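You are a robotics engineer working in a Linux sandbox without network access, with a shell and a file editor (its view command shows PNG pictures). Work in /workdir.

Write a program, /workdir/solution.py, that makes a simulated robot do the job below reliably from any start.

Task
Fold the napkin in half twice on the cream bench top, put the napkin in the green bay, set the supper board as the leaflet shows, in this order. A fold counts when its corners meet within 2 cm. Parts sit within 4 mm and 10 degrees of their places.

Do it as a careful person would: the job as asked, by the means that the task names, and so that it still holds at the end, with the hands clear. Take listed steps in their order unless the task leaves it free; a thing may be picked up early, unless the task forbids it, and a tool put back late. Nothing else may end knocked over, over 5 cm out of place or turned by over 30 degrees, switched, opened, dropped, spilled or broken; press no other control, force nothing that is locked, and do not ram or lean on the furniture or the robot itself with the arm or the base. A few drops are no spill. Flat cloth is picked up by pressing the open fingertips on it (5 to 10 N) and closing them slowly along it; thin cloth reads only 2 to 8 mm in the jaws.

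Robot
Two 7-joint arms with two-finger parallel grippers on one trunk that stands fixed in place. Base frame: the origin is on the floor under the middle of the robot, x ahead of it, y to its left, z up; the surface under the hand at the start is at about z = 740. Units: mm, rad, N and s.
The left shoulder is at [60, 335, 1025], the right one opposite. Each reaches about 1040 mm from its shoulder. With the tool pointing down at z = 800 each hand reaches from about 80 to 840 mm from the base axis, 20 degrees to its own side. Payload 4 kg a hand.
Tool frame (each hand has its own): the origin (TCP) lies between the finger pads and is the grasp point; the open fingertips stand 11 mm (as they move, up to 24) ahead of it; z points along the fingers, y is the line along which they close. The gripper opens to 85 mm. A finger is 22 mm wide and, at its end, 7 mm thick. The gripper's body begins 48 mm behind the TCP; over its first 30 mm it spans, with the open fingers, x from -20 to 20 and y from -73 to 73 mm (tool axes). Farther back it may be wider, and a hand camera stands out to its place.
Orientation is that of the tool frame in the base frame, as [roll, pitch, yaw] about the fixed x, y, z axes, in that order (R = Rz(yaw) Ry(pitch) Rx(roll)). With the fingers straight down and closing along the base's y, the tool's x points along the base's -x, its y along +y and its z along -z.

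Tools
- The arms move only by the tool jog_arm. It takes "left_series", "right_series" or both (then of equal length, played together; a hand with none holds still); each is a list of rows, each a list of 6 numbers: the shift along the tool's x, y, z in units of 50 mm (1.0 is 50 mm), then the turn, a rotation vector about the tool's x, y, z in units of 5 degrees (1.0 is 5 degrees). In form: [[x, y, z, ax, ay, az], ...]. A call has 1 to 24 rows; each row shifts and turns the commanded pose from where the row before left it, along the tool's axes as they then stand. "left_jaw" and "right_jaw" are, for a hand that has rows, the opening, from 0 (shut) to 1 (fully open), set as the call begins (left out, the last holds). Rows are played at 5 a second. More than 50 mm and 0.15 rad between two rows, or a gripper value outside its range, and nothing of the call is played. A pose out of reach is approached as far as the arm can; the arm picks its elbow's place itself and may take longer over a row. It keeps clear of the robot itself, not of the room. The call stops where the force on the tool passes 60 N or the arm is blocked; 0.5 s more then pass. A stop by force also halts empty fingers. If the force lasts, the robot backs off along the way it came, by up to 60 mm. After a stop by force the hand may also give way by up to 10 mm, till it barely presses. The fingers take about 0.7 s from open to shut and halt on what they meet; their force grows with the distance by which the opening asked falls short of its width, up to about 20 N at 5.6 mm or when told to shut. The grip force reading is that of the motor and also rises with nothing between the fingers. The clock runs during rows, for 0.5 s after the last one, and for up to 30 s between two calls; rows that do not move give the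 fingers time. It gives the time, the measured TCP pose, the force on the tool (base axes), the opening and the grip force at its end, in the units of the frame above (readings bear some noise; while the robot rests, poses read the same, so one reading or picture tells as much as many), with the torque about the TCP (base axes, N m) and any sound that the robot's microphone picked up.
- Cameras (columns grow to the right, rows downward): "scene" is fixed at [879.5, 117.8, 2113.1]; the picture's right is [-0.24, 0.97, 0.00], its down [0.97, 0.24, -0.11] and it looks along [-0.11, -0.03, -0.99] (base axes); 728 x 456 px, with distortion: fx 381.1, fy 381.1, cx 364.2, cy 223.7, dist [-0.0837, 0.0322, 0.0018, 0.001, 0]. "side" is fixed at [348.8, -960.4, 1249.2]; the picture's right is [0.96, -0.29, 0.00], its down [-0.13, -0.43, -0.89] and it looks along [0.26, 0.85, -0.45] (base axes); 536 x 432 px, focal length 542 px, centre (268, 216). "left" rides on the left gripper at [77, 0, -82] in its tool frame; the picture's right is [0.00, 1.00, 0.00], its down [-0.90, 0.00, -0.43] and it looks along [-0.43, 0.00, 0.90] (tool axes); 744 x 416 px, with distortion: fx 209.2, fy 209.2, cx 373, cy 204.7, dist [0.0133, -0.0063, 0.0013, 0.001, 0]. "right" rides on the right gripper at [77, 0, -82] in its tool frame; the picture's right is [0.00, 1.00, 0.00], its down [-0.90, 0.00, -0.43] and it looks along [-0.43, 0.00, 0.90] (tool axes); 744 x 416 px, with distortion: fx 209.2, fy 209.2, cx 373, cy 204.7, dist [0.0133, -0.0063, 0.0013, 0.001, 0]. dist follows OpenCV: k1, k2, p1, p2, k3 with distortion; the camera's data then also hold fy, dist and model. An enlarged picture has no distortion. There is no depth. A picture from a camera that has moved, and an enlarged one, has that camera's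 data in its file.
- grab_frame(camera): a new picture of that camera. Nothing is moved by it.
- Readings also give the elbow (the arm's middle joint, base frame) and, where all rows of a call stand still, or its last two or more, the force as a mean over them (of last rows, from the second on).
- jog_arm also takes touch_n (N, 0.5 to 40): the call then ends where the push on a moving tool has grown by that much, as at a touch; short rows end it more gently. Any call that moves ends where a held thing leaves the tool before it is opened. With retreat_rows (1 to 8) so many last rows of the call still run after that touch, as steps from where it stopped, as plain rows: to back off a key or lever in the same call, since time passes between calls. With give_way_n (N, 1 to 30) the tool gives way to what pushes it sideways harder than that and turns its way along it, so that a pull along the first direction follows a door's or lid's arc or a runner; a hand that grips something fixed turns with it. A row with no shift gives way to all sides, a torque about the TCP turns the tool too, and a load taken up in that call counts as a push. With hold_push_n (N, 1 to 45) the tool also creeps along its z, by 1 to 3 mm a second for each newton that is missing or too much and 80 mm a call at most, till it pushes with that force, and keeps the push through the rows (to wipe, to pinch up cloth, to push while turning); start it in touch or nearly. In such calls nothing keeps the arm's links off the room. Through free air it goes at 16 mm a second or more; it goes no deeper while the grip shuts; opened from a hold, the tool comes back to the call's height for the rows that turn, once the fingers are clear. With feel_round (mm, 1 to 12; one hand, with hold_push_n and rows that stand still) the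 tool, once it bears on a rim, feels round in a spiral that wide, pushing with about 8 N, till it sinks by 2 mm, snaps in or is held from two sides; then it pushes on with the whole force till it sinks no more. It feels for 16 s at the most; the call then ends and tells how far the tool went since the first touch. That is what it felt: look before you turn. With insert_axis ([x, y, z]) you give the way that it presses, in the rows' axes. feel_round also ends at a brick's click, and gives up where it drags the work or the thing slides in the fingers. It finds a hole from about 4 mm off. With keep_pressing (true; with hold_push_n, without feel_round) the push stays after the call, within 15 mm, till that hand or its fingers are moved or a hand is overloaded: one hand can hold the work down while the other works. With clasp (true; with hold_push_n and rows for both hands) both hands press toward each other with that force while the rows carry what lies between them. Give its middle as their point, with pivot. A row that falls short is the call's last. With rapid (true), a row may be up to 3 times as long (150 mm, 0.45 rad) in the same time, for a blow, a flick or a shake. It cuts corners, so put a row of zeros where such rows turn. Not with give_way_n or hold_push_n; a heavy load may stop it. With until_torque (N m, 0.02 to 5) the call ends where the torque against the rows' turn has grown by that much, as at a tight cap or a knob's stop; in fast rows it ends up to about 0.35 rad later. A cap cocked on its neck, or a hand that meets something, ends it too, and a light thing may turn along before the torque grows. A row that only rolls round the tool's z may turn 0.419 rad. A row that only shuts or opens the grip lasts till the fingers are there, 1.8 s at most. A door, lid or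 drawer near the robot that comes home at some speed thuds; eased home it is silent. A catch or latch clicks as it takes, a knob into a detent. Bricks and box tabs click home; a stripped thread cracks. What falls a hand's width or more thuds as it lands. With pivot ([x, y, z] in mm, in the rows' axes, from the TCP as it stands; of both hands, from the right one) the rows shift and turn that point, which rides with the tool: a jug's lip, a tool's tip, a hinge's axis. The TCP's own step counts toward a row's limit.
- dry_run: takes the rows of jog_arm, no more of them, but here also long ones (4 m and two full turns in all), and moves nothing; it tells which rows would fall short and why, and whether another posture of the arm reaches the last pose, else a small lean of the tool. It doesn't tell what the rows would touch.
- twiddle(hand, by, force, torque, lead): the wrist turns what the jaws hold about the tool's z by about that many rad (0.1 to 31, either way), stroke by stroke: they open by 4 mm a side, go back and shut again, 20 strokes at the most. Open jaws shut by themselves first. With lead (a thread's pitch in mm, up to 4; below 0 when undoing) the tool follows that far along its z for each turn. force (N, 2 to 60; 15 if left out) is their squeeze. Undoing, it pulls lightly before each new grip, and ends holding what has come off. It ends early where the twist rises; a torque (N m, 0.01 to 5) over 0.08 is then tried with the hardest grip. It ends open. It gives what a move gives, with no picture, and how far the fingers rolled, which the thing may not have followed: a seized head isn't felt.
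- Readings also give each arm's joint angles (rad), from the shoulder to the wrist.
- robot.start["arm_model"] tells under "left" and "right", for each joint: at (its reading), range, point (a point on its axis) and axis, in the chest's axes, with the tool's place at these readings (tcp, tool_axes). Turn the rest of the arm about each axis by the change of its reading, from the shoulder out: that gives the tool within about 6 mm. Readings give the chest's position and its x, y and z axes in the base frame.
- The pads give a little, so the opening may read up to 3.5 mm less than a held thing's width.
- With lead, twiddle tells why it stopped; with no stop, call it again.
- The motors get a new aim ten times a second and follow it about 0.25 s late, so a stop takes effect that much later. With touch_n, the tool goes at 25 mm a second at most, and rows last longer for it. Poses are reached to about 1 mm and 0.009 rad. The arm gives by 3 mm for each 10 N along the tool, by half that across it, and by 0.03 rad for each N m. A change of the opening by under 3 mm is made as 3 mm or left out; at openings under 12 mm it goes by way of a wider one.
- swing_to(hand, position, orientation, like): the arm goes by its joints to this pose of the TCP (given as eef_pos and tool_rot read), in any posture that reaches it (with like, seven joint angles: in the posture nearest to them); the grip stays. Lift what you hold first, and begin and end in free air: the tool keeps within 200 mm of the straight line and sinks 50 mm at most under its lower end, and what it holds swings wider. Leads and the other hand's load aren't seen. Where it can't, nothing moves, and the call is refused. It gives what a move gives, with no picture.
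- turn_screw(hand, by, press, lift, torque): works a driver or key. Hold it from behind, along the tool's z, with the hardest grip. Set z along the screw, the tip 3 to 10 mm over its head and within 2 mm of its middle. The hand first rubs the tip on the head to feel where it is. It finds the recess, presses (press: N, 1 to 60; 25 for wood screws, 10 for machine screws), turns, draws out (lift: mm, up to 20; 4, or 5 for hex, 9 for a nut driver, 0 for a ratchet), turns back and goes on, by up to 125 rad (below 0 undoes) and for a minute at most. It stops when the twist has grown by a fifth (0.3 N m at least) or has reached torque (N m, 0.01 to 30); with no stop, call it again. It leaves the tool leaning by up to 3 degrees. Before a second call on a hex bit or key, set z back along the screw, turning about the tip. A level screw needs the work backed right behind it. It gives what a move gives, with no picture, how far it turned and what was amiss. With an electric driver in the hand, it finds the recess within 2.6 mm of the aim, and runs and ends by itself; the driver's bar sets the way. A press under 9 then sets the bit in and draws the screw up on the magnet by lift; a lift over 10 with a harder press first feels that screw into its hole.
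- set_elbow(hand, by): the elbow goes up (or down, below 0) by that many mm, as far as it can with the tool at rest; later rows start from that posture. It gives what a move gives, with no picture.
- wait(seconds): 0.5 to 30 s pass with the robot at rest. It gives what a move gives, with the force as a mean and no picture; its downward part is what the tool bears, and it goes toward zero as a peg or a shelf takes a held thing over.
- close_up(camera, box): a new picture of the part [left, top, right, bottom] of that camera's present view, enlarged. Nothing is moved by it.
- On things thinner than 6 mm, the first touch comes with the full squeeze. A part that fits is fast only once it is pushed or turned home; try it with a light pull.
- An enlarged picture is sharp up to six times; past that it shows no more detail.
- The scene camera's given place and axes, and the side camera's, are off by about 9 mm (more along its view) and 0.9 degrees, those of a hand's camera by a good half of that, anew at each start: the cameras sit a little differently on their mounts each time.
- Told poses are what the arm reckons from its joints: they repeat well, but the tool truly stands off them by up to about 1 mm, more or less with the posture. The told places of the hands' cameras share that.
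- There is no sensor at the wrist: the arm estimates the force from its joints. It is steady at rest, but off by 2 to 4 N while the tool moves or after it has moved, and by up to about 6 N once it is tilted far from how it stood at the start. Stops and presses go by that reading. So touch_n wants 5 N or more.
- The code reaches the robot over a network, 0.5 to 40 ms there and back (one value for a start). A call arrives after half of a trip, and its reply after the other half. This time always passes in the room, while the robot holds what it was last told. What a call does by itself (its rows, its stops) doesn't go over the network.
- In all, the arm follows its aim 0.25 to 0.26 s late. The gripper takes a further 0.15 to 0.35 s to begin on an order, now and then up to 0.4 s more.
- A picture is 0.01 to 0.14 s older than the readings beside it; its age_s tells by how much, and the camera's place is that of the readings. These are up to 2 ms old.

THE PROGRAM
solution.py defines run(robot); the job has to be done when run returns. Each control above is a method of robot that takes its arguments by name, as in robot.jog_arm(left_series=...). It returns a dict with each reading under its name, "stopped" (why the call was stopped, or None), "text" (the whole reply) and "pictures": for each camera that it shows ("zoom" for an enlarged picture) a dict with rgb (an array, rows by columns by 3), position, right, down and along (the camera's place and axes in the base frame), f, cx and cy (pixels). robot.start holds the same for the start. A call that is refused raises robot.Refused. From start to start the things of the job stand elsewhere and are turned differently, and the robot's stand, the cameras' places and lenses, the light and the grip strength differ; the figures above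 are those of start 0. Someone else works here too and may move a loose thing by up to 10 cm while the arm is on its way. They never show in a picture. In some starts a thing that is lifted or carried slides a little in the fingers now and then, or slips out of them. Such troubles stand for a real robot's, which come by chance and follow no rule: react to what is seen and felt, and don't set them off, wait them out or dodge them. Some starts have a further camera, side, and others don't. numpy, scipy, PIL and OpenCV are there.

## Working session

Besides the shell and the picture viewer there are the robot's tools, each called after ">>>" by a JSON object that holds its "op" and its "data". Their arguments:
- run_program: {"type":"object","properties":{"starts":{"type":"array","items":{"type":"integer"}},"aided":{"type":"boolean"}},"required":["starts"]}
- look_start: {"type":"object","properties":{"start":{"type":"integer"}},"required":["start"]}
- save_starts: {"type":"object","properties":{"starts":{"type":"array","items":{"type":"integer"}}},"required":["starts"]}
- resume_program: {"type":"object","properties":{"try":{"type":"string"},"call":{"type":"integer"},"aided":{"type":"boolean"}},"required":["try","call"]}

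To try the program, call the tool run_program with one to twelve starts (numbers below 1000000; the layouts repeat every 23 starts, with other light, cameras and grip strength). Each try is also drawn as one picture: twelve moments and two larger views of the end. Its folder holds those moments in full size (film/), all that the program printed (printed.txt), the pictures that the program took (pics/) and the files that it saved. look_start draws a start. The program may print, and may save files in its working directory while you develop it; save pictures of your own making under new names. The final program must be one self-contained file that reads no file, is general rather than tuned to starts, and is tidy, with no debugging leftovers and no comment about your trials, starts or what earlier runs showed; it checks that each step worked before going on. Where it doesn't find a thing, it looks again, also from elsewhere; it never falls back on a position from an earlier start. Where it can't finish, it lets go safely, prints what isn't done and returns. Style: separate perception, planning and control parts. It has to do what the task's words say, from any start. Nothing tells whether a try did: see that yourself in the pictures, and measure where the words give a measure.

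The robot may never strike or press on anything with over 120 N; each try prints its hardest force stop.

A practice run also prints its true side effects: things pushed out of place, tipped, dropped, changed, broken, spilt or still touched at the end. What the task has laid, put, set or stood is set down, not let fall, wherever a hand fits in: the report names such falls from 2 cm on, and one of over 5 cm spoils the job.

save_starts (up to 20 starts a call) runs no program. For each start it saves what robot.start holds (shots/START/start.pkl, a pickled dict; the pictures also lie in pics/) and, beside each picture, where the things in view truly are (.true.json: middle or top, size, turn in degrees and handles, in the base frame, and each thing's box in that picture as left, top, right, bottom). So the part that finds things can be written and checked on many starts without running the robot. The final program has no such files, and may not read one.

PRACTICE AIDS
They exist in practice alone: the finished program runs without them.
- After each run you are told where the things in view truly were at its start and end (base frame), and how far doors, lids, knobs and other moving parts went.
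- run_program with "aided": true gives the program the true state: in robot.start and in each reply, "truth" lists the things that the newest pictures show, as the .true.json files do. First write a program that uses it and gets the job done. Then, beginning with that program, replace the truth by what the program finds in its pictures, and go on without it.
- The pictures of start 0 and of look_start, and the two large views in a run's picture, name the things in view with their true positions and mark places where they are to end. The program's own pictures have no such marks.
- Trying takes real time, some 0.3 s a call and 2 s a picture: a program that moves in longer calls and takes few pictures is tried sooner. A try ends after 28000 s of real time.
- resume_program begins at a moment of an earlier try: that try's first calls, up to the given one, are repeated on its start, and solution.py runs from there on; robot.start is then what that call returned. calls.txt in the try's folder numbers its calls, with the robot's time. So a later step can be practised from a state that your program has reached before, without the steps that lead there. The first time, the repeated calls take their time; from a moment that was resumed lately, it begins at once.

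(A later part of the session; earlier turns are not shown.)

```bash
cd /workdir && cat src/9*.py devlib.py dev_cloth.py dev_board.py mk.sh
```

```text
ROUNDS = 20         # moves that it may take to bring a hem to the front edge
ATTEMPTS = 6        # tries at each fold
JAWS = 54.0         # how wide the fingers open to take hold of a hem


class Folder:
    """Folds the napkin twice and lays it in the bay.

    For each fold a hem is slid out over the bench's front edge. Both hands take it by its faces, let
    the cloth hang, draw it onto the bench over that edge, and bring the hem down on the opposite one.
    """

    def __init__(self, place, world):
        self.place, self.rig, self.room = place, place.rig, Room(world)
        self.middle = self.find()
        self.hands = sorted(HANDS, key=lambda hand: -norm(self.middle - self.rig.arms[hand].shoulder))
        self.hand = self.hands[1]
        self.arm, self.side = self.rig.arms[self.hand], SIDES[HANDS.index(self.hand)]
        self.front = self.locate_front()
        self.last = None

    def find(self):
        """Where the napkin lies, as the scene camera shows it, or else a hand's over either end of the bench."""
        rig, bench = self.rig, self.place.bench
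        for end in (None, 330, -330, 0):
            if end is None:
                rig.rest(*HANDS)
                view = rig.look("scene")
            else:
                point = bench.out([-120, end, 0])
                hand = min(HANDS, key=lambda each: norm(point - rig.arms[each].shoulder))
                rig.rest(other(hand))
                view = rig.view_past_fingers(hand, point, 620)
            try:
                return Cloth(view, bench, 620).middle
            except Unseen:
                continue
        raise Failure("the napkin was not found")

    def locate_front(self):
        """A frame on the bench's front edge, near the napkin."""
        rough = self.place.bench.along(-BENCH_SIZE[0] / 2)
        rough = rough.along(0, rough.into(self.middle)[1])
        for inward, distance in ((60, 340), (110, 450), (160, 560)):
            front = find_front(self.rig.view_past_fingers(self.hand, rough.out([inward, 0, 0]), distance), rough)
            if front is not None:
                DBG("front", FRONT(front), rough.into(front.p))
                return front
        raise Failure("the bench's front edge was not found")

    def view(self, point, height, distance, hand=None):
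        """The napkin, as it shows from above a point."""
        hand = hand or self.hand
        self.rig.rest(other(hand))
        view = self.rig.view_past_fingers(hand, point, distance)
        cloth = Cloth(view, Pose.level(point, self.front.yaw, height), 380)
        DBG(SNAPC(view, cloth, self.place.bench))
        return cloth

    def look(self, height=2.0, distances=(620, 620, 680), hand=None):
        """The whole napkin, seen from above."""
        for distance in distances:
            try:
                cloth = self.view(self.middle, height, distance, hand)
            except Unseen:
                self.middle = self.find()
                cloth = self.view(self.middle, height, distance, hand)
            self.middle = (cloth.outline.min(0) + cloth.outline.max(0)) / 2
            if cloth.whole:
                break
        return cloth

    def sight(self, hem):
        """A close look at a hem that should lie about so."""
        self.middle = hem.frame.out([100, 0, 0])
        hem = self.view(hem.frame.out([70, 0, 0]), hem.height, 260 + hem.half).hem(hem, self.front)
        DBG("  hem", self.front.into(hem.corners())[:, :2].round().tolist(), np.round(hem.flaws), LOCAL(self.front))
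        return hem

    # ------------------------------------------------------------ moving it on the bench

    def pull(self, cloth):
        """Pinches a corner of the crumpled napkin and draws it along, so that the napkin opens."""
        rig, hand = self.rig, self.hand
        pull = self.last = plan_opening(self.arm, self.room, cloth, self.last)
        if pull is None:
            return
        DBG("  pull", self.front.into(pull.points[np.linspace(0, len(pull.points) - 1, 4).astype(int)])[:, :2].round().astype(int).tolist())
        for inward, opening in ((0, 42), (12, 54), (-6, 48)):
            pinch, poses = pull.poses(self.arm, inward)
            if rig.pinch({hand: pinch}, opening, 8):
                rig.move(hand, *poses, step=22, turn=0.12)
                self.middle = pull.points[-1] - 160 * toward(pull.headings[-1])
                break
        rig.unpinch([hand], 38)

    def peel(self, hem):
        """Undoes a fold far enough to lay bare the hem beneath."""
        rig, hand = self.rig, self.hand
        DBG("PEEL", Spy.me.n)
        for opening in (34, 28, 40):
            pinch, poses = plan_peel(self.arm, hem, opening)
            if rig.pinch({hand: pinch}, opening, 5):
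                rig.move(hand, *poses, step=18)
                break
        rig.unpinch([hand], 22)

    def slide(self, ways, opening, push):
        """Presses on the cloth with each hand that has a way, and takes it through that way's frames."""
        DBG("  slide", {h: self.front.into([w[0].p, w[-1].p])[:, :2].round().astype(int).tolist() for h, w in ways.items()})
        self.rig.stroke({hand: shove_poses(self.rig.arms[hand], ways[hand], opening) for hand in self.hands if hand in ways},
                        opening, push)

    def shove(self, *frames, hand=None):
        """Slides the folded napkin as a whole through these frames."""
        self.slide({hand or self.hand: between(*frames)}, 66, 4)
        self.middle = frames[-1].p

    def overhang(self, hem, station):
        """Slides a hem that lies near a station till it hangs over the front edge. Returns it as it then lies, or None."""
        goal, half = station.along(-LIP), hem.half
        for _ in range(4):
            misses = goal.into(hem.corners())
            if np.abs(misses[:, 0]).max() < 7 and abs(misses[:, 1].mean()) < 16:
                return hem
            if hem.whole:
                ways, hem = plan_slide(self.rig.arms, hem, goal)
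                self.slide(ways, 10, 6)
            else:
                self.shove(hem.frame.along(85, 0, hem.height), goal.along(85, 0, hem.height))
            hem = self.sight(hem.at(goal))
            if abs(hem.half - half) > 20:
                break
        return None

    def fetch(self):
        """Brings a whole hem over the front edge. Returns it, with the flaws that it showed while it lay flat."""
        station = plan_station(self.rig.arms, self.room, self.front, self.front.p, SIDE / 2)
        goal = station.along(-LIP)
        for _ in range(ROUNDS):
            cloth = self.look()
            hem = min(cloth.hems(), key=lambda each: distances(each, goal).sum() + 12 * sum(each.flaws), default=None)
            DBG("  hems", hem and (self.front.into(hem.corners())[:, :2].round().tolist(), hem.flaws))
            if hem is None:
                self.pull(cloth)
                continue
            ways, after = plan_slide(self.rig.arms, hem, goal)
            if distances(after, goal).max() > 1:
                self.slide(ways, 10, 6)
                self.middle = after.frame.out([130, 0, 0])
                continue
            hem = cloth.hem(hem, self.front)
            hanging = self.overhang(hem, station)
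            if hanging is not None:
                return replace(hanging, flaws=np.maximum(hem.flaws, hanging.flaws))
        raise Failure("no hem of the napkin could be laid bare")

    # ------------------------------------------------------------ holding it by its faces

    def carry(self, clamps, frame, stops, step=22.0):
        ways = {clamp.hand: clamp.poses(frame, stops) for clamp in clamps}
        self.rig.follow(ways, step=step)
        self.rig.pause(ways, 2)
        DBG("   at", stops[-1], [(round(norm(self.rig.pose(h).p - w[-1].p)), self.rig.width(h)) for h, w in ways.items()])

    def take(self, clamps, frame):
        """Closes the fingers on the cloth that hangs over the front edge. Returns whether they all hold it."""
        rig, hands = self.rig, [clamp.hand for clamp in clamps]

        def go(stops, step):
            rig.follow({clamp.hand: [clamp.pose(frame, *stop) for stop in stops] for clamp in clamps}, step=step)

        for clamp in sorted(clamps, key=lambda each: self.hands.index(each.hand)):
            rig.hover(clamp.hand, clamp.pose(frame, 10, 150, clamp.tilt + 0.25), JAWS, 170)
            DBG("   over", clamp.hand, round(clamp.swing, 1), clamp.tilt, np.round(rig.reading[clamp.hand + "_joint angles"], 2).tolist())
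        go(((-50, 80), *TAKING[:2]), 20)
        if all(rig.is_at(clamp.hand, clamp.pose(frame, *TAKING[1])) for clamp in clamps):
            go(TAKING[2:], 8)
            rig.pause(hands, 4, 28)
            go([(0, 2)], 8)
            rig.grip(hands, 0)
            DBG("   shut", [(rig.width(c.hand), rig.pose(c.hand).p - c.pose(frame, 0, 2).p, rig.reading[c.hand + "_ft_force"]) for c in clamps], TIPV(rig, self.hand if self.hand in hands else hands[0]), LOCAL(self.front))
            if rig.holds(*hands):
                return True
            rig.pause(hands, 4, 28)
        DBG("   not taken", [rig.pose(c.hand).p - c.pose(frame, *TAKING[1]).p for c in clamps])
        go(((-50, -4), (-50, 130)), 20)
        return False

    def lower_hem(self, expected):
        """The hem that lies beneath the hands, each corner as its own hand's camera shows it."""
        try:
            points, flaws = zip(*(Cloth(self.rig.look(hand), expected.frame.along(30, side * (expected.half - 30), expected.height),
                                        110).corner(expected, side, self.front) for hand, side in zip(HANDS, SIDES)))
        except Unseen:
            return replace(expected, flaws=(SIDE, SIDE))
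        return Hem.between(*points, flaws)

    def double(self, hem, allowed):
        """Takes up a hem that hangs over the front edge, and lays it on the opposite one.

        If either is out of true by more than is allowed, it is laid well short of the other, which is
        then left bare to be taken next. Returns the lower hem, and whether the fold was made.
        """
        rig = self.rig
        frame = self.front.along(0, self.front.into(hem.frame.p)[1])
        clamps = plan_clamps(rig.arms, self.room, frame, hem.half)[1]
        if not self.take(clamps, frame):
            return hem, False
        DBG("TAKEN", Spy.me.n)
        for stops in (HANGING, RAISING, RAISING):
            self.carry(clamps, frame, stops)
            DBG("   hang", SIDEV(rig, frame.out([-20, 0, 150]), 330), LOCAL(self.front))
            self.carry(clamps, frame, LAYING)
            lower = self.lower_hem(Hem(frame.along(22), hem.half))
            DBG("   lower", self.front.into(lower.corners())[:, :2].round().tolist(), np.round(lower.flaws), SIDEV(rig, frame.out([80, 0, 30]), 240), LOCAL(self.front))
            held = rig.holds(*HANDS) and max(hem.flaws) < allowed
            made = held and max(*lower.flaws, abs(lower.half - hem.half)) < allowed
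            if made or not held:
                break
        if made:
            wider = np.clip(lower.half - hem.half, -5, 4)
            clamps = [replace(clamp, y=clamp.y + side * wider) for clamp, side in zip(clamps, SIDES)]
        target = (lower.frame if made else frame.along(150)) @ hem.frame.inverse() @ frame
        self.carry(clamps, target, LANDING, 12)
        DBG("   down", LOCAL(self.front))
        rig.pause(HANDS, 4, 16)
        self.carry(clamps, target, LEAVING, 14)
        self.middle = frame.out([100, 0, 0])
        return lower, made

    # ------------------------------------------------------------ the folds

    def locate(self, yaw, height, hand=None):
        """Looks at the folded napkin. Returns the look, and the frame of its outline whose x axis is nearest to a direction."""
        cloth = self.look(height, (420, 540) if height < 6 else (340, 480), hand)
        frame = cloth.box()[0]
        return cloth, Pose.level(frame.p, yaw + wrap(frame.yaw - yaw, np.pi / 2), height)

    def fold_once(self):
        """Makes the first fold. Returns the strip's frame, with x from its open edge to its closed one."""
        for attempt in range(ATTEMPTS):
            lower, made = self.double(self.fetch(), 9 + attempt)
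            if made:
                cloth, strip = self.locate(self.front.yaw, 5)
                flaws = [cloth.gap(strip.along(-75, side * 154), side, 1) for side in SIDES] + [cloth.askew(*STRIP)]
                DBG("FOLD1", Spy.me.n, np.round(flaws), LOCAL(self.front))
                if max(flaws) < 13 + attempt:
                    return strip
                self.peel(lower)
        raise Failure("the first fold could not be made to meet")

    def fold_again(self, strip):
        """Makes the second fold. Returns the square's frame, with x from its open corner to its closed one, or None."""
        station = plan_station(self.rig.arms, self.room, self.front, strip.p, STRIP[0] / 2)
        pivot, turn = self.front.along(178, self.front.into(strip.p)[1], 5), -self.side * np.pi / 2
        self.shove(strip, pivot.along(-15).turned(turn / 3), pivot.turned(turn), station.along(STRIP[1] / 2 - LIP, 0, 5).turned(turn))
        lower = Hem(station.along(-LIP), STRIP[0] / 2)
        DBG("TURNED", Spy.me.n)
        for attempt in range(ATTEMPTS):
            hem = self.sight(lower)
            hem = self.overhang(hem, station) if abs(hem.half - STRIP[0] / 2) < 12 else None
            if hem is None:
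                return None
            lower, made = self.double(hem, 13 + attempt)
            if made:
                cloth, square = self.locate(self.front.yaw, 8)
                flaws = cloth.gap(square.along(-75, self.side * 75), self.side, 2), cloth.askew(*SQUARE)
                DBG("FOLD2", Spy.me.n, np.round(flaws), LOCAL(self.front))
                if max(flaws) < 15 + attempt:
                    return square.turned(-self.side * np.pi / 4)
                self.peel(lower)
        return None

    def fold(self):
        for _ in range(3):
            square = self.fold_again(self.fold_once())
            if square is not None:
                return square
        raise Failure("the second fold could not be made to meet")

    # ------------------------------------------------------------ to the bay

    def diamond(self, yaw, height=8.0, hand=None):
        """The folded napkin's frame, with x along the diagonal that is nearest to a direction."""
        return self.locate(yaw + np.pi / 4, height, hand)[1].turned(-np.pi / 4)

    def deliver(self, square):
        """Takes the folded napkin by its open corner, so that its corners stay together, and lays it in the bay."""
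        rig = self.rig
        plan = plan_delivery(rig.arms, self.room, self.front, square.p)
        hand, goal = plan.clamp.hand, plan.station.along(SQUARE_DIAGONAL / 2 - APEX, 0, 8)
        self.shove(square, goal.along(45), goal)
        for _ in range(ATTEMPTS):
            square = self.diamond(goal.yaw)
            x, y, _ = goal.into(square.p)
            DBG("  diamond", Spy.me.n, round(x), round(y), round(np.degrees(wrap(square.yaw - goal.yaw))), LOCAL(self.front))
            if abs(x) > 7 or abs(y) > 20 or abs(wrap(square.yaw - goal.yaw)) > 0.12:
                self.shove(square, goal)
                continue
            station = plan.station.along(0, plan.station.into(square.out([APEX - SQUARE_DIAGONAL / 2, 0, 0]))[1])
            rig.rest(other(hand))
            if self.take([plan.clamp], station):
                break
        else:
            raise Failure("the folded napkin could not be taken up")
        plan.bed = plan.bed.along(-x).turned(goal.yaw - square.yaw)
        way = plan.way(station)
        rig.move(hand, *way[:-len(BEDDING) + 1], step=25, turn=0.1)
        rig.pause([hand], 3)
        DBG("   over bay", rig.width(hand), round(norm(rig.pose(hand).p - way[-len(BEDDING)].p)), SIDEV(rig, plan.bed.out([120, 0, 120]), 300), LOCAL(plan.bed))
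        self.carry([plan.clamp], plan.bed, BEDDING, 14)
        DBG("   bedded", SIDEV(rig, plan.bed.out([70, 0, 20]), 220), LOCAL(plan.bed))
        rig.pause([hand], 4, 20)
        self.carry([plan.clamp], plan.bed, QUITTING, 12)
        self.settle_in_bay(hand)

    def settle_in_bay(self, hand):
        """Makes sure that the napkin lies flat within the bay's walls."""
        board = self.place.board
        bay = Pose.level(board.out(BAY_MIDDLE), board.yaw, DECK + 8)
        for _ in range(4):
            self.middle = bay.p
            cloth, square = self.locate(bay.yaw, DECK + 8, hand)
            beyond = np.abs(bay.into(cloth.outline)[:, :2]).max() - BAY_HALF
            DBG("  in bay", Spy.me.n, bay.into(square.p)[:2], round(np.degrees(wrap(square.yaw - bay.yaw))), round(beyond), round(cloth.askew(*SQUARE)), LOCAL(bay))
            if cloth.askew(*SQUARE) > 25 or norm(flat(square.p - bay.p)) > 60:
                break
            if beyond < -2:
                return
            self.shove(square, bay, hand=hand)
        raise Failure("the napkin does not lie folded in the bay")


import pickle
LOG = open('log.txt', 'w')
def DBG(*a): print(*a, file=LOG, flush=True)
class Spy:
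    def __init__(s, robot):
        s.r = robot; s.start = dict(robot.start); s.Refused = robot.Refused; s.n = 0; Spy.me = s; s.truth = {}
        s.take(s.start)
        if 'scene' not in s.start['pictures'] or s.start.get('time', 0) > 0:
            s.start['pictures'] = {c: s.grab_frame(camera=c)['pictures'][c] for c in ('scene', 'left', 'right', 'side')}
    def take(s, out):
        s.time = out.get('time', getattr(s, 'time', 0))
        if out.get('truth'):
            s.last = out['truth']
            for t in out['truth']: s.truth[t['name']] = t
    def __getattr__(s, name):
        def call(**k):
            out = getattr(s.r, name)(**k); s.n += 1; s.take(out)
            if out.get('stopped') and 'as much as was asked' not in out['stopped']: DBG('   STOP', s.n, out['stopped'][11:95])
            return out
        return call
def TRUE(kind, pose, tool):
    mid = pose.out([0, 0, kind.height / 2 if kind is not CARROT else 9.3]) if kind is not CANDLE else pose.out([0, 0, 26])
    c = [np.array(t['centre'], float) for t in getattr(Spy.me, 'last', []) if t['name'] == kind.name]
    return ('true', tool.R.T @ (min(c, key=lambda p: norm(p - mid)) - mid)) if c else ''
def true_bench():
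    t = Spy.me.truth['cream bench top']; return Pose.level(t['top'], np.radians(t['yaw'] + 90))
def true_corners(): return np.array(Spy.me.truth['napkin']['own_corners'], float)
SNAP = [0]
def snap(view, centre, yaw, tag='', half=260):
    pts = grid(Pose.level(centre, yaw), half, half, 1.0)[::-1, ::-1]
    im = np.nan_to_num(np.dstack([view.sample(view.rgb[..., k], pts) for k in (2, 1, 0)])).astype(np.uint8).copy()
    if 'napkin' in Spy.me.truth:
        for i, c in enumerate(Pose.level(centre, yaw).into(true_corners())):
            cv2.putText(im, str(i), (int(half - c[1]) + 4 * i - 6, int(half - c[0]) - 4), 0, .45, (255, 0, 0), 1); cv2.circle(im, (int(half - c[1]), int(half - c[0])), 2, (0, 255, 0), -1)
    cv2.putText(im, tag, (4, 18), 0, .6, (0, 0, 0), 2); cv2.imwrite('o%02d.png' % SNAP[0], im); SNAP[0] += 1
np.set_printoptions(precision=1, suppress=True, legacy='1.25')
def SNAPC(view, c, bench, half=330):
    fr = Pose.level(bench.out([-70, 330, 0]), bench.yaw, 2) if bench.into(c.middle)[1] > 60 else Pose.level(c.middle, bench.yaw, 2)
    pts = grid(fr, half, half, 1.5)[::-1, ::-1]
    im = np.nan_to_num(np.dstack([view.sample(view.rgb[..., k], pts) for k in (2, 1, 0)])).astype(np.uint8).copy()
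    f = lambda P: tuple(int(x) for x in ((half - fr.into(P)[:2]) / 1.5)[::-1])
    tips = c.tips(); s = ''
    for t in tips:
        cv2.line(im, f(t.p), f(t.p + 20 * toward(t.outward)), (0, 255, 255), 2); cv2.putText(im, '%d' % (100 * t.lattice), f(t.p + 30 * toward(t.outward)), 0, .6, (0, 0, 0), 2)
    if 'napkin' in Spy.me.truth:
        C = true_corners()
        for i, q in enumerate(C): cv2.circle(im, f(q), 3, (0, 255, 0), -1); cv2.putText(im, str(i), f(q), 0, .6, (255, 0, 0), 2)
        s = ' '.join('%d,%d,%d' % tuple(q) for q in bench.into(C)) + ' ' + ' '.join(f'{i}{j}:{norm(C[i] - C[j]):.0f}' for i in range(4) for j in range(i) if norm(C[i] - C[j]) < 80)
    cv2.imwrite('o%02d.png' % SNAP[0], im); SNAP[0] += 1
    fr, hf = c.box()
    return 'o%02d t%d n%d %.2f %s box %.0f %.0f | %s' % (SNAP[0] - 1, Spy.me.time, Spy.me.n, c.share, '' if c.whole else 'CUT', *(2 * hf), s)
def GAPS(C): return ' '.join(f'{i}{j}:{norm(C[i] - C[j]):.0f}' for i in range(4) for j in range(i) if norm(C[i] - C[j]) < 80)
def PEEK(rig, hand, bench):
    if 'napkin' not in Spy.me.truth: return ''
    v = rig.look(hand); cv2.imwrite('s%02d.png' % NS[0], v.rgb[::2, ::2, ::-1].astype(np.uint8)); NS[0] += 1
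    C = true_corners(); return 's%02d z ' % (NS[0] - 1) + ' '.join('%d' % (q[2] - TOP) for q in C) + ' ' + GAPS(C)
NS = [0]
def SIDEV(rig, point, half=130, tag='', cam='side'):
    if cam not in rig.lenses: cam = 'scene'
    v = rig.look(cam, point + np.array([(sx * half, sy * half, sz * half * 0.6) for sx in (-1, 1) for sy in (-1, 1) for sz in (-1, 1)]) * 0.62)
    if 'napkin' not in Spy.me.truth: return ''
    im = v.rgb[..., ::-1].astype(np.uint8).copy(); C = true_corners()
    for i, q in enumerate(v.project(C)): cv2.putText(im, str(i), tuple(int(x) for x in q), 0, .5, (255, 0, 0), 2)
    cv2.putText(im, tag, (60, 18), 0, .6, (0, 0, 0), 2); cv2.imwrite('s%02d.png' % NS[0], im); NS[0] += 1
    return 's%02d %s z ' % (NS[0] - 1, tag) + ' '.join('%d' % (q[2] - TOP) for q in C) + ' ' + GAPS(C)
class FakePlace:
    def __init__(s, rig):
        s.rig = rig; rig.look('scene'); s.bench = true_bench()
        s.board = Pose.level(s.bench.out([-110, -170, 0]), s.bench.yaw - np.pi / 2)
def quick(robot):
    rig = Rig(Spy(robot)); key = round(float(rig.lenses['left'].f), 1), round(float(rig.lenses['scene'].f), 1)
    if key in CAL:
        place = FakePlace(rig)
        for c in rig.mounts: rig.mounts[c], rig.tints[c] = (np.array(x) for x in CAL[key][c])
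    else:
        place = Workplace(rig); DBG('CAL[%r] = %r' % (key, {c: (rig.mounts[c].round(4).tolist(), rig.tints[c].round(3).tolist()) for c in rig.mounts}))
    f = Folder.__new__(Folder); f.place, f.rig = place, rig; f.middle = above(true_corners().mean(0))
    if norm(true_corners() - true_corners().mean(0)) < 400: f.middle = above(Spy.me.truth['napkin']['centre'])
    f.hands = sorted(HANDS, key=lambda hand: -norm(f.middle - rig.arms[hand].shoulder))
    f.arms = [rig.arms[h] for h in f.hands]; f.hand, f.arm = f.hands[1], f.arms[1]; f.last = None; f.pair = [rig.arms[h] for h in HANDS]
    f.room = Room(Surroundings(place.bench, place.board, []))
    return rig, f
CAL = {}
CAL[(209.2, 381.1)] = {'scene': ([0.0, 0.0, 0.0, 0.0, 0.0, 0.0], [-0.046, -0.002]), 'left': ([3.3044, -3.0781, 1.4102, 1.0903, -0.341, 0.9611], [-0.028, 0.013]), 'right': ([3.2907, 4.0438, 1.1519, 1.1622, -1.0307, 0.5878], [-0.032, 0.01]), 'side': ([0.0, 0.0, 0.0, 0.0, 0.0, 0.0], [0.0, 0.0])}
def TIPV(rig, hand, tag='', half=50):
    v = rig.look(hand, rig.pose(hand).out(np.array([(x, y, 22) for x in (-10, 45) for y in (-half, half)])))
    im = v.rgb[..., ::-1].astype(np.uint8).copy(); C = true_corners()
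    cv2.putText(im, tag, (90, 30), 0, 1, (0, 0, 0), 2); cv2.imwrite('s%02d.png' % NS[0], im); NS[0] += 1
    return 's%02d %s z ' % (NS[0] - 1, tag) + ' '.join('%d' % (q[2] - TOP) for q in C) + ' ' + GAPS(C)
def LOCAL(frame): return str(frame.into(true_corners()).round().astype(int).tolist()).replace(' ', '') if 'napkin' in Spy.me.truth else ''
NG = [0]
def SNAPG(view, c, frame):
    pts = grid(frame, 170, 170, 1.0)[::-1, ::-1]
    im = np.nan_to_num(np.dstack([view.sample(view.rgb[..., k], pts) for k in (2, 1, 0)])).astype(np.uint8).copy()
    for q in frame.into(c.outline)[::4]: cv2.circle(im, (int(170 - q[1]), int(170 - q[0])), 0, (0, 255, 255), -1)
    if 'napkin' in Spy.me.truth:
        for i, q in enumerate(frame.into(true_corners())): cv2.circle(im, (int(170 - q[1]), int(170 - q[0])), 2, (0, 255, 0), -1)
    cv2.imwrite('g%02d.png' % NG[0], im); NG[0] += 1
    return 'g%02d n%d' % (NG[0] - 1, Spy.me.n)

def FRONT(front):
    if 'cream bench top' not in Spy.me.truth: return ''
    E = true_bench().along(-350); return E.into(front.p), round(np.degrees(wrap(front.yaw - E.yaw)), 2)
def run(robot):
    rig = Rig(Spy(robot))
    try:
        place = Workplace(rig)
        DBG('CAL[%r] = %r' % ((round(float(rig.lenses['left'].f), 1), round(float(rig.lenses['scene'].f), 1)), {c: (rig.mounts[c].round(4).tolist(), rig.tints[c].round(3).tolist()) for c in rig.mounts}))
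        setter = Setter(place); setter.survey([step.kind for step in LEAFLET])
        folder = Folder(place, setter.world())
        folder.deliver(folder.fold()); DBG('DONE', Spy.me.n)
    except Failure as e:
        print(e); DBG(e)
def run(robot):
    rig = Rig(Spy(robot))
    try:
        place = Workplace(rig)
        Setter(place).set_board()
    except Failure as e:
        print(e)
    rig.rest(*HANDS)
cat src/[1-9]*.py devlib.py "$@" > solution.py; python3 -m py_compile solution.py
```

```bash
cd /workdir && cat src/8*.py ed.py pk.py
```

```text
# ======================================================================================
# The job
# ======================================================================================

class Workplace:
    """Finds the bench and the board, and calibrates the hands' cameras on the board."""

    def __init__(self, rig):
        self.rig = rig
        rig.rest(*HANDS)
        rough = self.search_board()
        seats = rough.out([105, 0, DECK])
        self.near, self.far = sorted(HANDS, key=lambda hand: norm(seats - rig.arms[hand].shoulder))
        self.board = self.calibrate(rough)
        self.bench = self.locate_bench()

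    def search_board(self):
        rig = self.rig
        board = find_board(rig.look("scene"))
        for hand, side in ((hand, side) for side in (0.0, 0.7, -0.7) for hand in HANDS):
            if board is not None:
                return board
            spot = above(rig.arms[hand].shoulder + 650 * toward(side))
            board = find_board(rig.view_from_above(hand, spot, 520, 600))
            rig.rest(hand)
        raise Failure("the supper board was not found")

    def overview(self, hand, board):
        """A view of the whole board, from which the camera's colour cast is taken."""
        rig = self.rig
        view = rig.view_from_above(hand, board.p, 420, 200)
        rig.tints[hand] += bench_colour(view, board) - BENCH_COLOUR
        return view

    def calibrate(self, board):
        rig, hand = self.rig, self.near
        for _ in range(3):
            views = [self.overview(hand, board)]
            board = find_board(views[0]) or board
            board, _, _ = fit_board(views, board, rig.mounts[hand], (16, 8))
            seats = board.out([105, 0, DECK])
            views += [rig.view_from_above(hand, seats, 260, 105, turn, lean)
                      for turn, lean in ((0, 0.25), (1.2, 0.1), (-1.2, 0.1))]
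            board, mount, agree = fit_board(views, board, rig.mounts[hand], (12, 8, 4, 3, 2), free_mount=True)
            if agree > 700:
                break
        else:
            raise Failure("the hand's camera could not be calibrated on the board")
        rig.mounts[hand] = mount
        rig.rest(hand)
        views = [self.overview(self.far, board), rig.view_from_above(self.far, board.p, 300, 140, lean=0.3)]
        _, mount, agree = fit_board(views, board, np.zeros(6), (16, 10, 6, 3, 2), False, True)
        if agree > 250:
            rig.mounts[self.far] = mount
        rig.rest(self.far)
        return board

    def locate_bench(self):
        """The bench from the fixed camera, shifted by that camera's error at the board."""
        view = self.rig.look("scene")
        seen = find_board(view) or self.board
        self.rig.tints["scene"] += bench_colour(view, seen) - BENCH_COLOUR
        return find_bench(view, seen).moved(self.board.p - seen.p)

    def refit_board(self, view, hand):
        """Follows the board, which is loose, in a view of a part of it. Returns whether it showed."""
        for reaches, enough in (((3, 2), 90), ((12, 6, 3, 2), 160)):
            board, _, agree = fit_board([view], self.board, self.rig.mounts[hand], reaches)
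            DBG("  refit", reaches, agree, board.p - self.board.p)
            if agree > enough:
                self.board = board
                return True
        return False


@dataclass
class Hold:
    """A part in a hand: its pose in the tool, and that pose as the hand's camera alone would have it."""
    step: Step
    plan: Transfer
    shape: Kind
    pose: Pose
    seen: Pose


class Setter:
    """Sets the loose parts on the board."""

    def __init__(self, place):
        self.place, self.rig = place, place.rig
        self.loose, self.seated, self.phantoms = [], [], []
        self.free_spot = None

    def world(self, without=None):
        parts = [part for part in self.loose + self.seated if part is not without]
        return Surroundings(self.place.bench, self.place.board, parts)

    def add_loose(self, part):
        self.loose = [old for old in self.loose if not same_spot(old, part)] + [part]

    def note(self, view):
        """Brings the list of loose parts up to date with a view."""
        for part in find_parts(view, self.place.board):
            on_bench = np.all(np.abs(self.place.bench.into(part.pose.p)[:2]) < np.array(BENCH_SIZE) / 2 + 10)
            doubtful = part.support < 0.45 and any(same_spot(part, ghost) for ghost in self.phantoms)
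            if on_bench and not doubtful and not any(same_spot(part, done) for done in self.seated):
                self.add_loose(part)

    def survey(self, wanted):
        """Looks over the bench from one place after another till the wanted kinds are found."""
        board, bench = self.place.board, self.place.bench
        middle = bench.into(board.p)
        spots = ((-120, 70), (-40, -240), (-150, -120), (-100, 260), (80, -280), (0, 0), (-150, -330), (60, 300))
        for x, y in spots:
            spot = bench.out(middle + [x, y, 0])
            hand = min(HANDS, key=lambda name: norm(spot - self.rig.arms[name].shoulder)
                       + 150 * (name != self.place.near))
            self.rig.rest(other(hand))
            self.note(self.rig.view_from_above(hand, spot, 400, 230))
            if all(sum(part.kind is kind for part in self.loose) >= wanted.count(kind) for kind in wanted):
                return

    def seat_pose(self, step):
        """Where a part belongs; one that goes on another follows that one's place."""
        pose = step.pose(self.place.board)
        if step.stacked:
            pose.p[:2] = self.seated[-1].pose.p[:2]
        return pose

    def next_stop(self, step, part):
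        """The step itself; but a part that may lie askew on the board is first stood on the bench."""
        board = self.place.board
        if (self.free_spot is None or not floor_height(board, part.pose.p)
                or norm(part.pose.p - step.pose(board).p) < 2.0 or part.pose.p[2] > TOP + DECK + RIM):
            return step
        return Step(step.kind, tuple(board.into(self.free_spot.p)), play=0, turn=self.free_spot.yaw - board.yaw)

    def sight(self, hand, part):
        """A close look at a resting part. Returns it as it lies, or None if it isn't there."""
        view = self.rig.look(hand, surround(part, 17))
        return with_star_turn(view, track_part(view, part, resting_motions(part.kind)))

    def approach(self, step):
        """Brings a hand over the part, as it lies when the hand gets there.

        Returns the part, the step that it takes next, and the plan for that.
        """
        rig, kind = self.rig, step.kind
        for _ in range(8):
            if not any(part.kind is kind for part in self.loose):
                self.survey([kind])
            part = max((part for part in self.loose if part.kind is kind),
                       key=lambda part: part.support, default=None)
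            if part is None:
                break
            plan = plan_transfer(rig.arms, self.world(part), part, self.seat_pose(self.next_stop(step, part)))
            rig.rest(other(plan.hand))
            rig.travel(plan.hand, plan.grasp(part).raised(HOVER), opening=kind.grip_width + SPARE)
            rig.pause([plan.hand])
            self.loose.remove(part)
            self.note(rig.look(plan.hand, part.pose.p + lathe(((150, 0),), 8)))
            close = self.sight(plan.hand, part)
            DBG("  approach", kind.name, plan.hand, close and (close.pose.p - part.pose.p, round(close.support, 2)))
            if close is not None:
                self.add_loose(close)
                stop, arm = self.next_stop(step, close), {plan.hand: rig.arms[plan.hand]}
                return close, stop, plan_transfer(arm, self.world(close), close, self.seat_pose(stop))
            self.phantoms.append(part)
        raise Failure(f"the {kind.name} was not found")

    def pick(self, step):
        """Takes hold of a part. Returns the hold, or None if that failed."""
        rig, kind = self.rig, step.kind
        part, stop, plan = self.approach(step)
        hand = plan.hand
        rig.travel(hand, plan.grasp(part).raised(HOVER), clear=0)
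        rig.move(hand, plan.grasp(part).raised(kind.height - kind.grip_height + 10), step=30)
        rig.pause([hand])
        seen, hold = self.sight(hand, part), None
        if seen is not None and norm(seen.pose.p - part.pose.p) < 3:
            grasp = plan.grasp(part).moved((seen.pose.p - part.pose.p) / 2)
            rig.touch(hand, grasp, 2, step=4)
            if norm(rig.pose(hand).p - grasp.p) < 4:
                for opening in closing_steps(kind):
                    rig.grip([hand], opening)
                hold = self.measure_hold(stop, plan, part)
        if hold is None:
            DBG("  pick failed", seen and seen.pose.p - part.pose.p, rig.width(hand), rig.pose(hand).p - plan.grasp(part).p)
            self.let_go(hand, kind)
            return None
        self.loose.remove(part)
        if not floor_height(self.place.board, part.pose.p):
            self.free_spot = part.pose
        return hold

    def measure_hold(self, step, plan, part):
        """How a part that still rests on its surface sits between the closed fingers."""
        rig, hand, kind = self.rig, plan.hand, part.kind
        tool = rig.pose(hand)
        if kind is not PIE and abs(rig.width(hand) + 1 - kind.grip_width) > 4:
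            return None
        pose = Pose(part.pose.p, spin(plan.pick_yaw))
        shape = squeezed(kind, tool.R[:, 1] @ pose.R, rig.width(hand))
        view = rig.look(hand, surround(part, 12))
        rested = track_part(view, Part(shape, pose), resting_motions(kind))
        DBG("  hold", rig.width(hand), rig.reading[hand + "_grasp_force"], rested and (tool.R.T @ (rested.pose.p - pose.p), round(rested.support, 2)))
        if rested is None:
            return None
        seen = fit_outlines(view, shape, rested.pose, sliding_motions(kind, tool))
        return Hold(step, plan, shape, tool.inverse() @ rested.pose, tool.inverse() @ seen.pose)

    def still_held(self, hold):
        """Looks at the part in the hand, and takes in how far it has slid."""
        rig, hand, kind = self.rig, hold.plan.hand, hold.step.kind
        rig.pause([hand])
        if kind is not PIE and rig.width(hand) < closing_steps(kind)[-1] + 3:
            DBG("  lost", rig.width(hand), (rig.pose(hand) @ hold.pose).p)
            return False
        tool = rig.pose(hand)
        before = Part(hold.shape, tool @ hold.seen)
        view = rig.look(hand, surround(before, 16))
        motions = sliding_motions(kind, tool)
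        now = track_part(view, before, motions)
        if now is None:
            DBG("  lost or unseen", rig.width(hand), (rig.pose(hand) @ hold.pose).p)
            return kind is not PIE
        still = fit_outlines(view, hold.shape, before.pose, motions[1:2], (1.5, 1.0))
        slide = tool.inverse() @ now.pose @ hold.seen.inverse()
        DBG("  held", rig.width(hand), slide.out(hold.seen.p) - hold.seen.p, np.degrees(rotvec(slide.R))[1].round(1), round(now.support, 2), round(still.support, 2), TRUE(kind, tool @ hold.pose, tool))
        if still.support < 0.7 * now.support:
            hold.pose, hold.seen = slide @ hold.pose, slide @ hold.seen
        return True

    def let_go(self, hand, kind):
        self.rig.grip([hand], kind.grip_width + SPARE)
        self.rig.move(hand, self.rig.pose(hand).raised(HOVER), step=20)
        self.rig.pause([hand])

    def target(self, hold):
        """The tool's pose with the held part in its seat."""
        seat = self.seat_pose(hold.step)
        return Pose(seat.p, spin(seat.yaw + hold.plan.seat_turn)) @ hold.pose.inverse()

    def carry(self, hold):
        """Takes a part, as low as is clear, to just over its seat. Returns whether it is still held."""
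        rig, hand, step = self.rig, hold.plan.hand, hold.step
        start = rig.pose(hand)
        rig.move(hand, start.raised(10), step=5)
        if not self.still_held(hold):
            return False
        target = self.target(hold)
        load = np.vstack([gripper_points(step.kind.grip_width), hold.pose.out(footprint(step.kind))])
        hover = target.raised(self.world().carrying_height(start, target, load, step.sink + 14))
        DBG("  lift", hover.p[2] - start.p[2])
        for _ in range(3):
            lifted = Pose(np.r_[rig.pose(hand).p[:2], hover.p[2]], rig.pose(hand).R)
            stopped = rig.move(hand, lifted, *rig.way(hand, hover, lifted), target.raised(step.sink + 14), step=30)
            if not self.still_held(hold):
                return False
            if not stopped:
                break
        return True

    def lower(self, hold):
        """Lowers a part into its seat, trying a little to each side if it meets the rim."""
        rig, hand, step = self.rig, hold.plan.hand, hold.step
        for x, y in ((0, 0), (0, 0), (1, 0), (-1, 0), (0, 1), (0, -1), (2, 0), (-2, 0), (0, 0)):
            if (x, y) == (0, 0):
                rig.move(hand, self.target(hold).raised(step.sink + 14), step=10)
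                if not self.still_held(hold):
                    return
                if step in LEAFLET and not step.stacked:
                    self.place.refit_board(rig.look(hand, self.seat_pose(step).p + lathe(((95, 0),), 8)), hand)
            target = self.target(hold)
            target = target.moved(step.play * flat(target.R @ [x, y, 0]))
            rig.settle(hand, target.raised(step.sink + 4), step=12)
            rig.touch(hand, target.raised(-5.0), 7.0, step=1.5 if step.sink < 10 else 2.5)
            DBG("  gap", (x, y), rig.pose(hand).p - target.p, rig.reading[hand + "_ft_force"])
            if rig.pose(hand).p[2] - target.p[2] < max(2.8, step.sink / 3) or not step.play:
                return
            rig.move(hand, rig.pose(hand).raised(3))
        rig.touch(hand, self.target(hold), 0)

    def is_seated(self, step, part):
        seat = step.pose(self.place.board)
        turn = wrap(part.pose.yaw - seat.yaw, step.kind.period) if step.kind.period else 0.0
        DBG("  seated", seat.into(part.pose.p), round(np.degrees(turn)), round(part.support, 2))
        return norm(part.pose.p - seat.p) < (3.5 if step.stacked else 2.8) and abs(turn) < np.radians(7)

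    def set_part(self, step):
        for _ in range(8):
            hold = self.pick(step)
            if hold is None:
                continue
            hand = hold.plan.hand
            if self.carry(hold):
                self.lower(hold)
            last_seen = self.rig.pose(hand) @ hold.pose
            self.let_go(hand, step.kind)
            part = self.sight(hand, Part(step.kind, self.seat_pose(hold.step)))
            DBG(step.kind.name, self.rig.reading["time"], part is not None)
            if part is not None and self.is_seated(step, part):
                self.seated.append(part)
                return
            height = floor_height(self.place.board, last_seen.p)
            self.add_loose(part or Part(step.kind, Pose.level(last_seen.p, last_seen.yaw, height), 2.0))
        raise Failure(f"the {step.kind.name} could not be set in its place")

    def set_board(self):
        for step in LEAFLET:
            self.set_part(step)


def sub(path, old, new, count=1):
    s=open(path).read(); assert old in s, (path, old[:50]); open(path,'w').write(s.replace(old,new,count))
def cut(path, a, b, new):
    s=open(path).read(); i=s.index(a); j=s.index(b,i) if b else len(s); open(path,'w').write(s[:i]+new+s[j:])
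G,T,V,VC,P,PC,C,JB,JC=('src/'+n+'.py' for n in '1_geometry 2_things 3_perception 4_perception_cloth 5_planning 6_planning_cloth 7_control 8_job_board 9_job_cloth'.split())
import sys,cv2,numpy as np
# pk.py cell cols run_start:file ...   montage of chosen pictures (optional crop share c=0.8)
w=int(sys.argv[1]); cols=int(sys.argv[2]); ims=[]; crop=1.0
for a in sys.argv[3:]:
    if a.startswith('c='): crop=float(a[2:]); continue
    r,fs=a.split(':'); run,s=r.split('_')
    for f in fs.split(','):
        im=cv2.imread(f'runs/{run}_start{s}/{f}.png')
        if im is None: continue
        H,W=im.shape[:2]; im=im[int(H*(1-crop)/2):int(H*(1+crop)/2),int(W*(1-crop)/2):int(W*(1+crop)/2)]
        im=cv2.resize(im,(w,int(w*H/W)),interpolation=cv2.INTER_AREA); cv2.putText(im,f'{s} {f}',(3,im.shape[0]-5),0,.5,(0,0,0),2); ims.append(im)
h=max(i.shape[0] for i in ims); ims=[np.pad(i,((0,h-i.shape[0]),(0,0),(0,0))) for i in ims]
while len(ims)%cols: ims.append(ims[0]*0)
cv2.imwrite('v/m.png',np.vstack([np.hstack(ims[i:i+cols]) for i in range(0,len(ims),cols)]))
```

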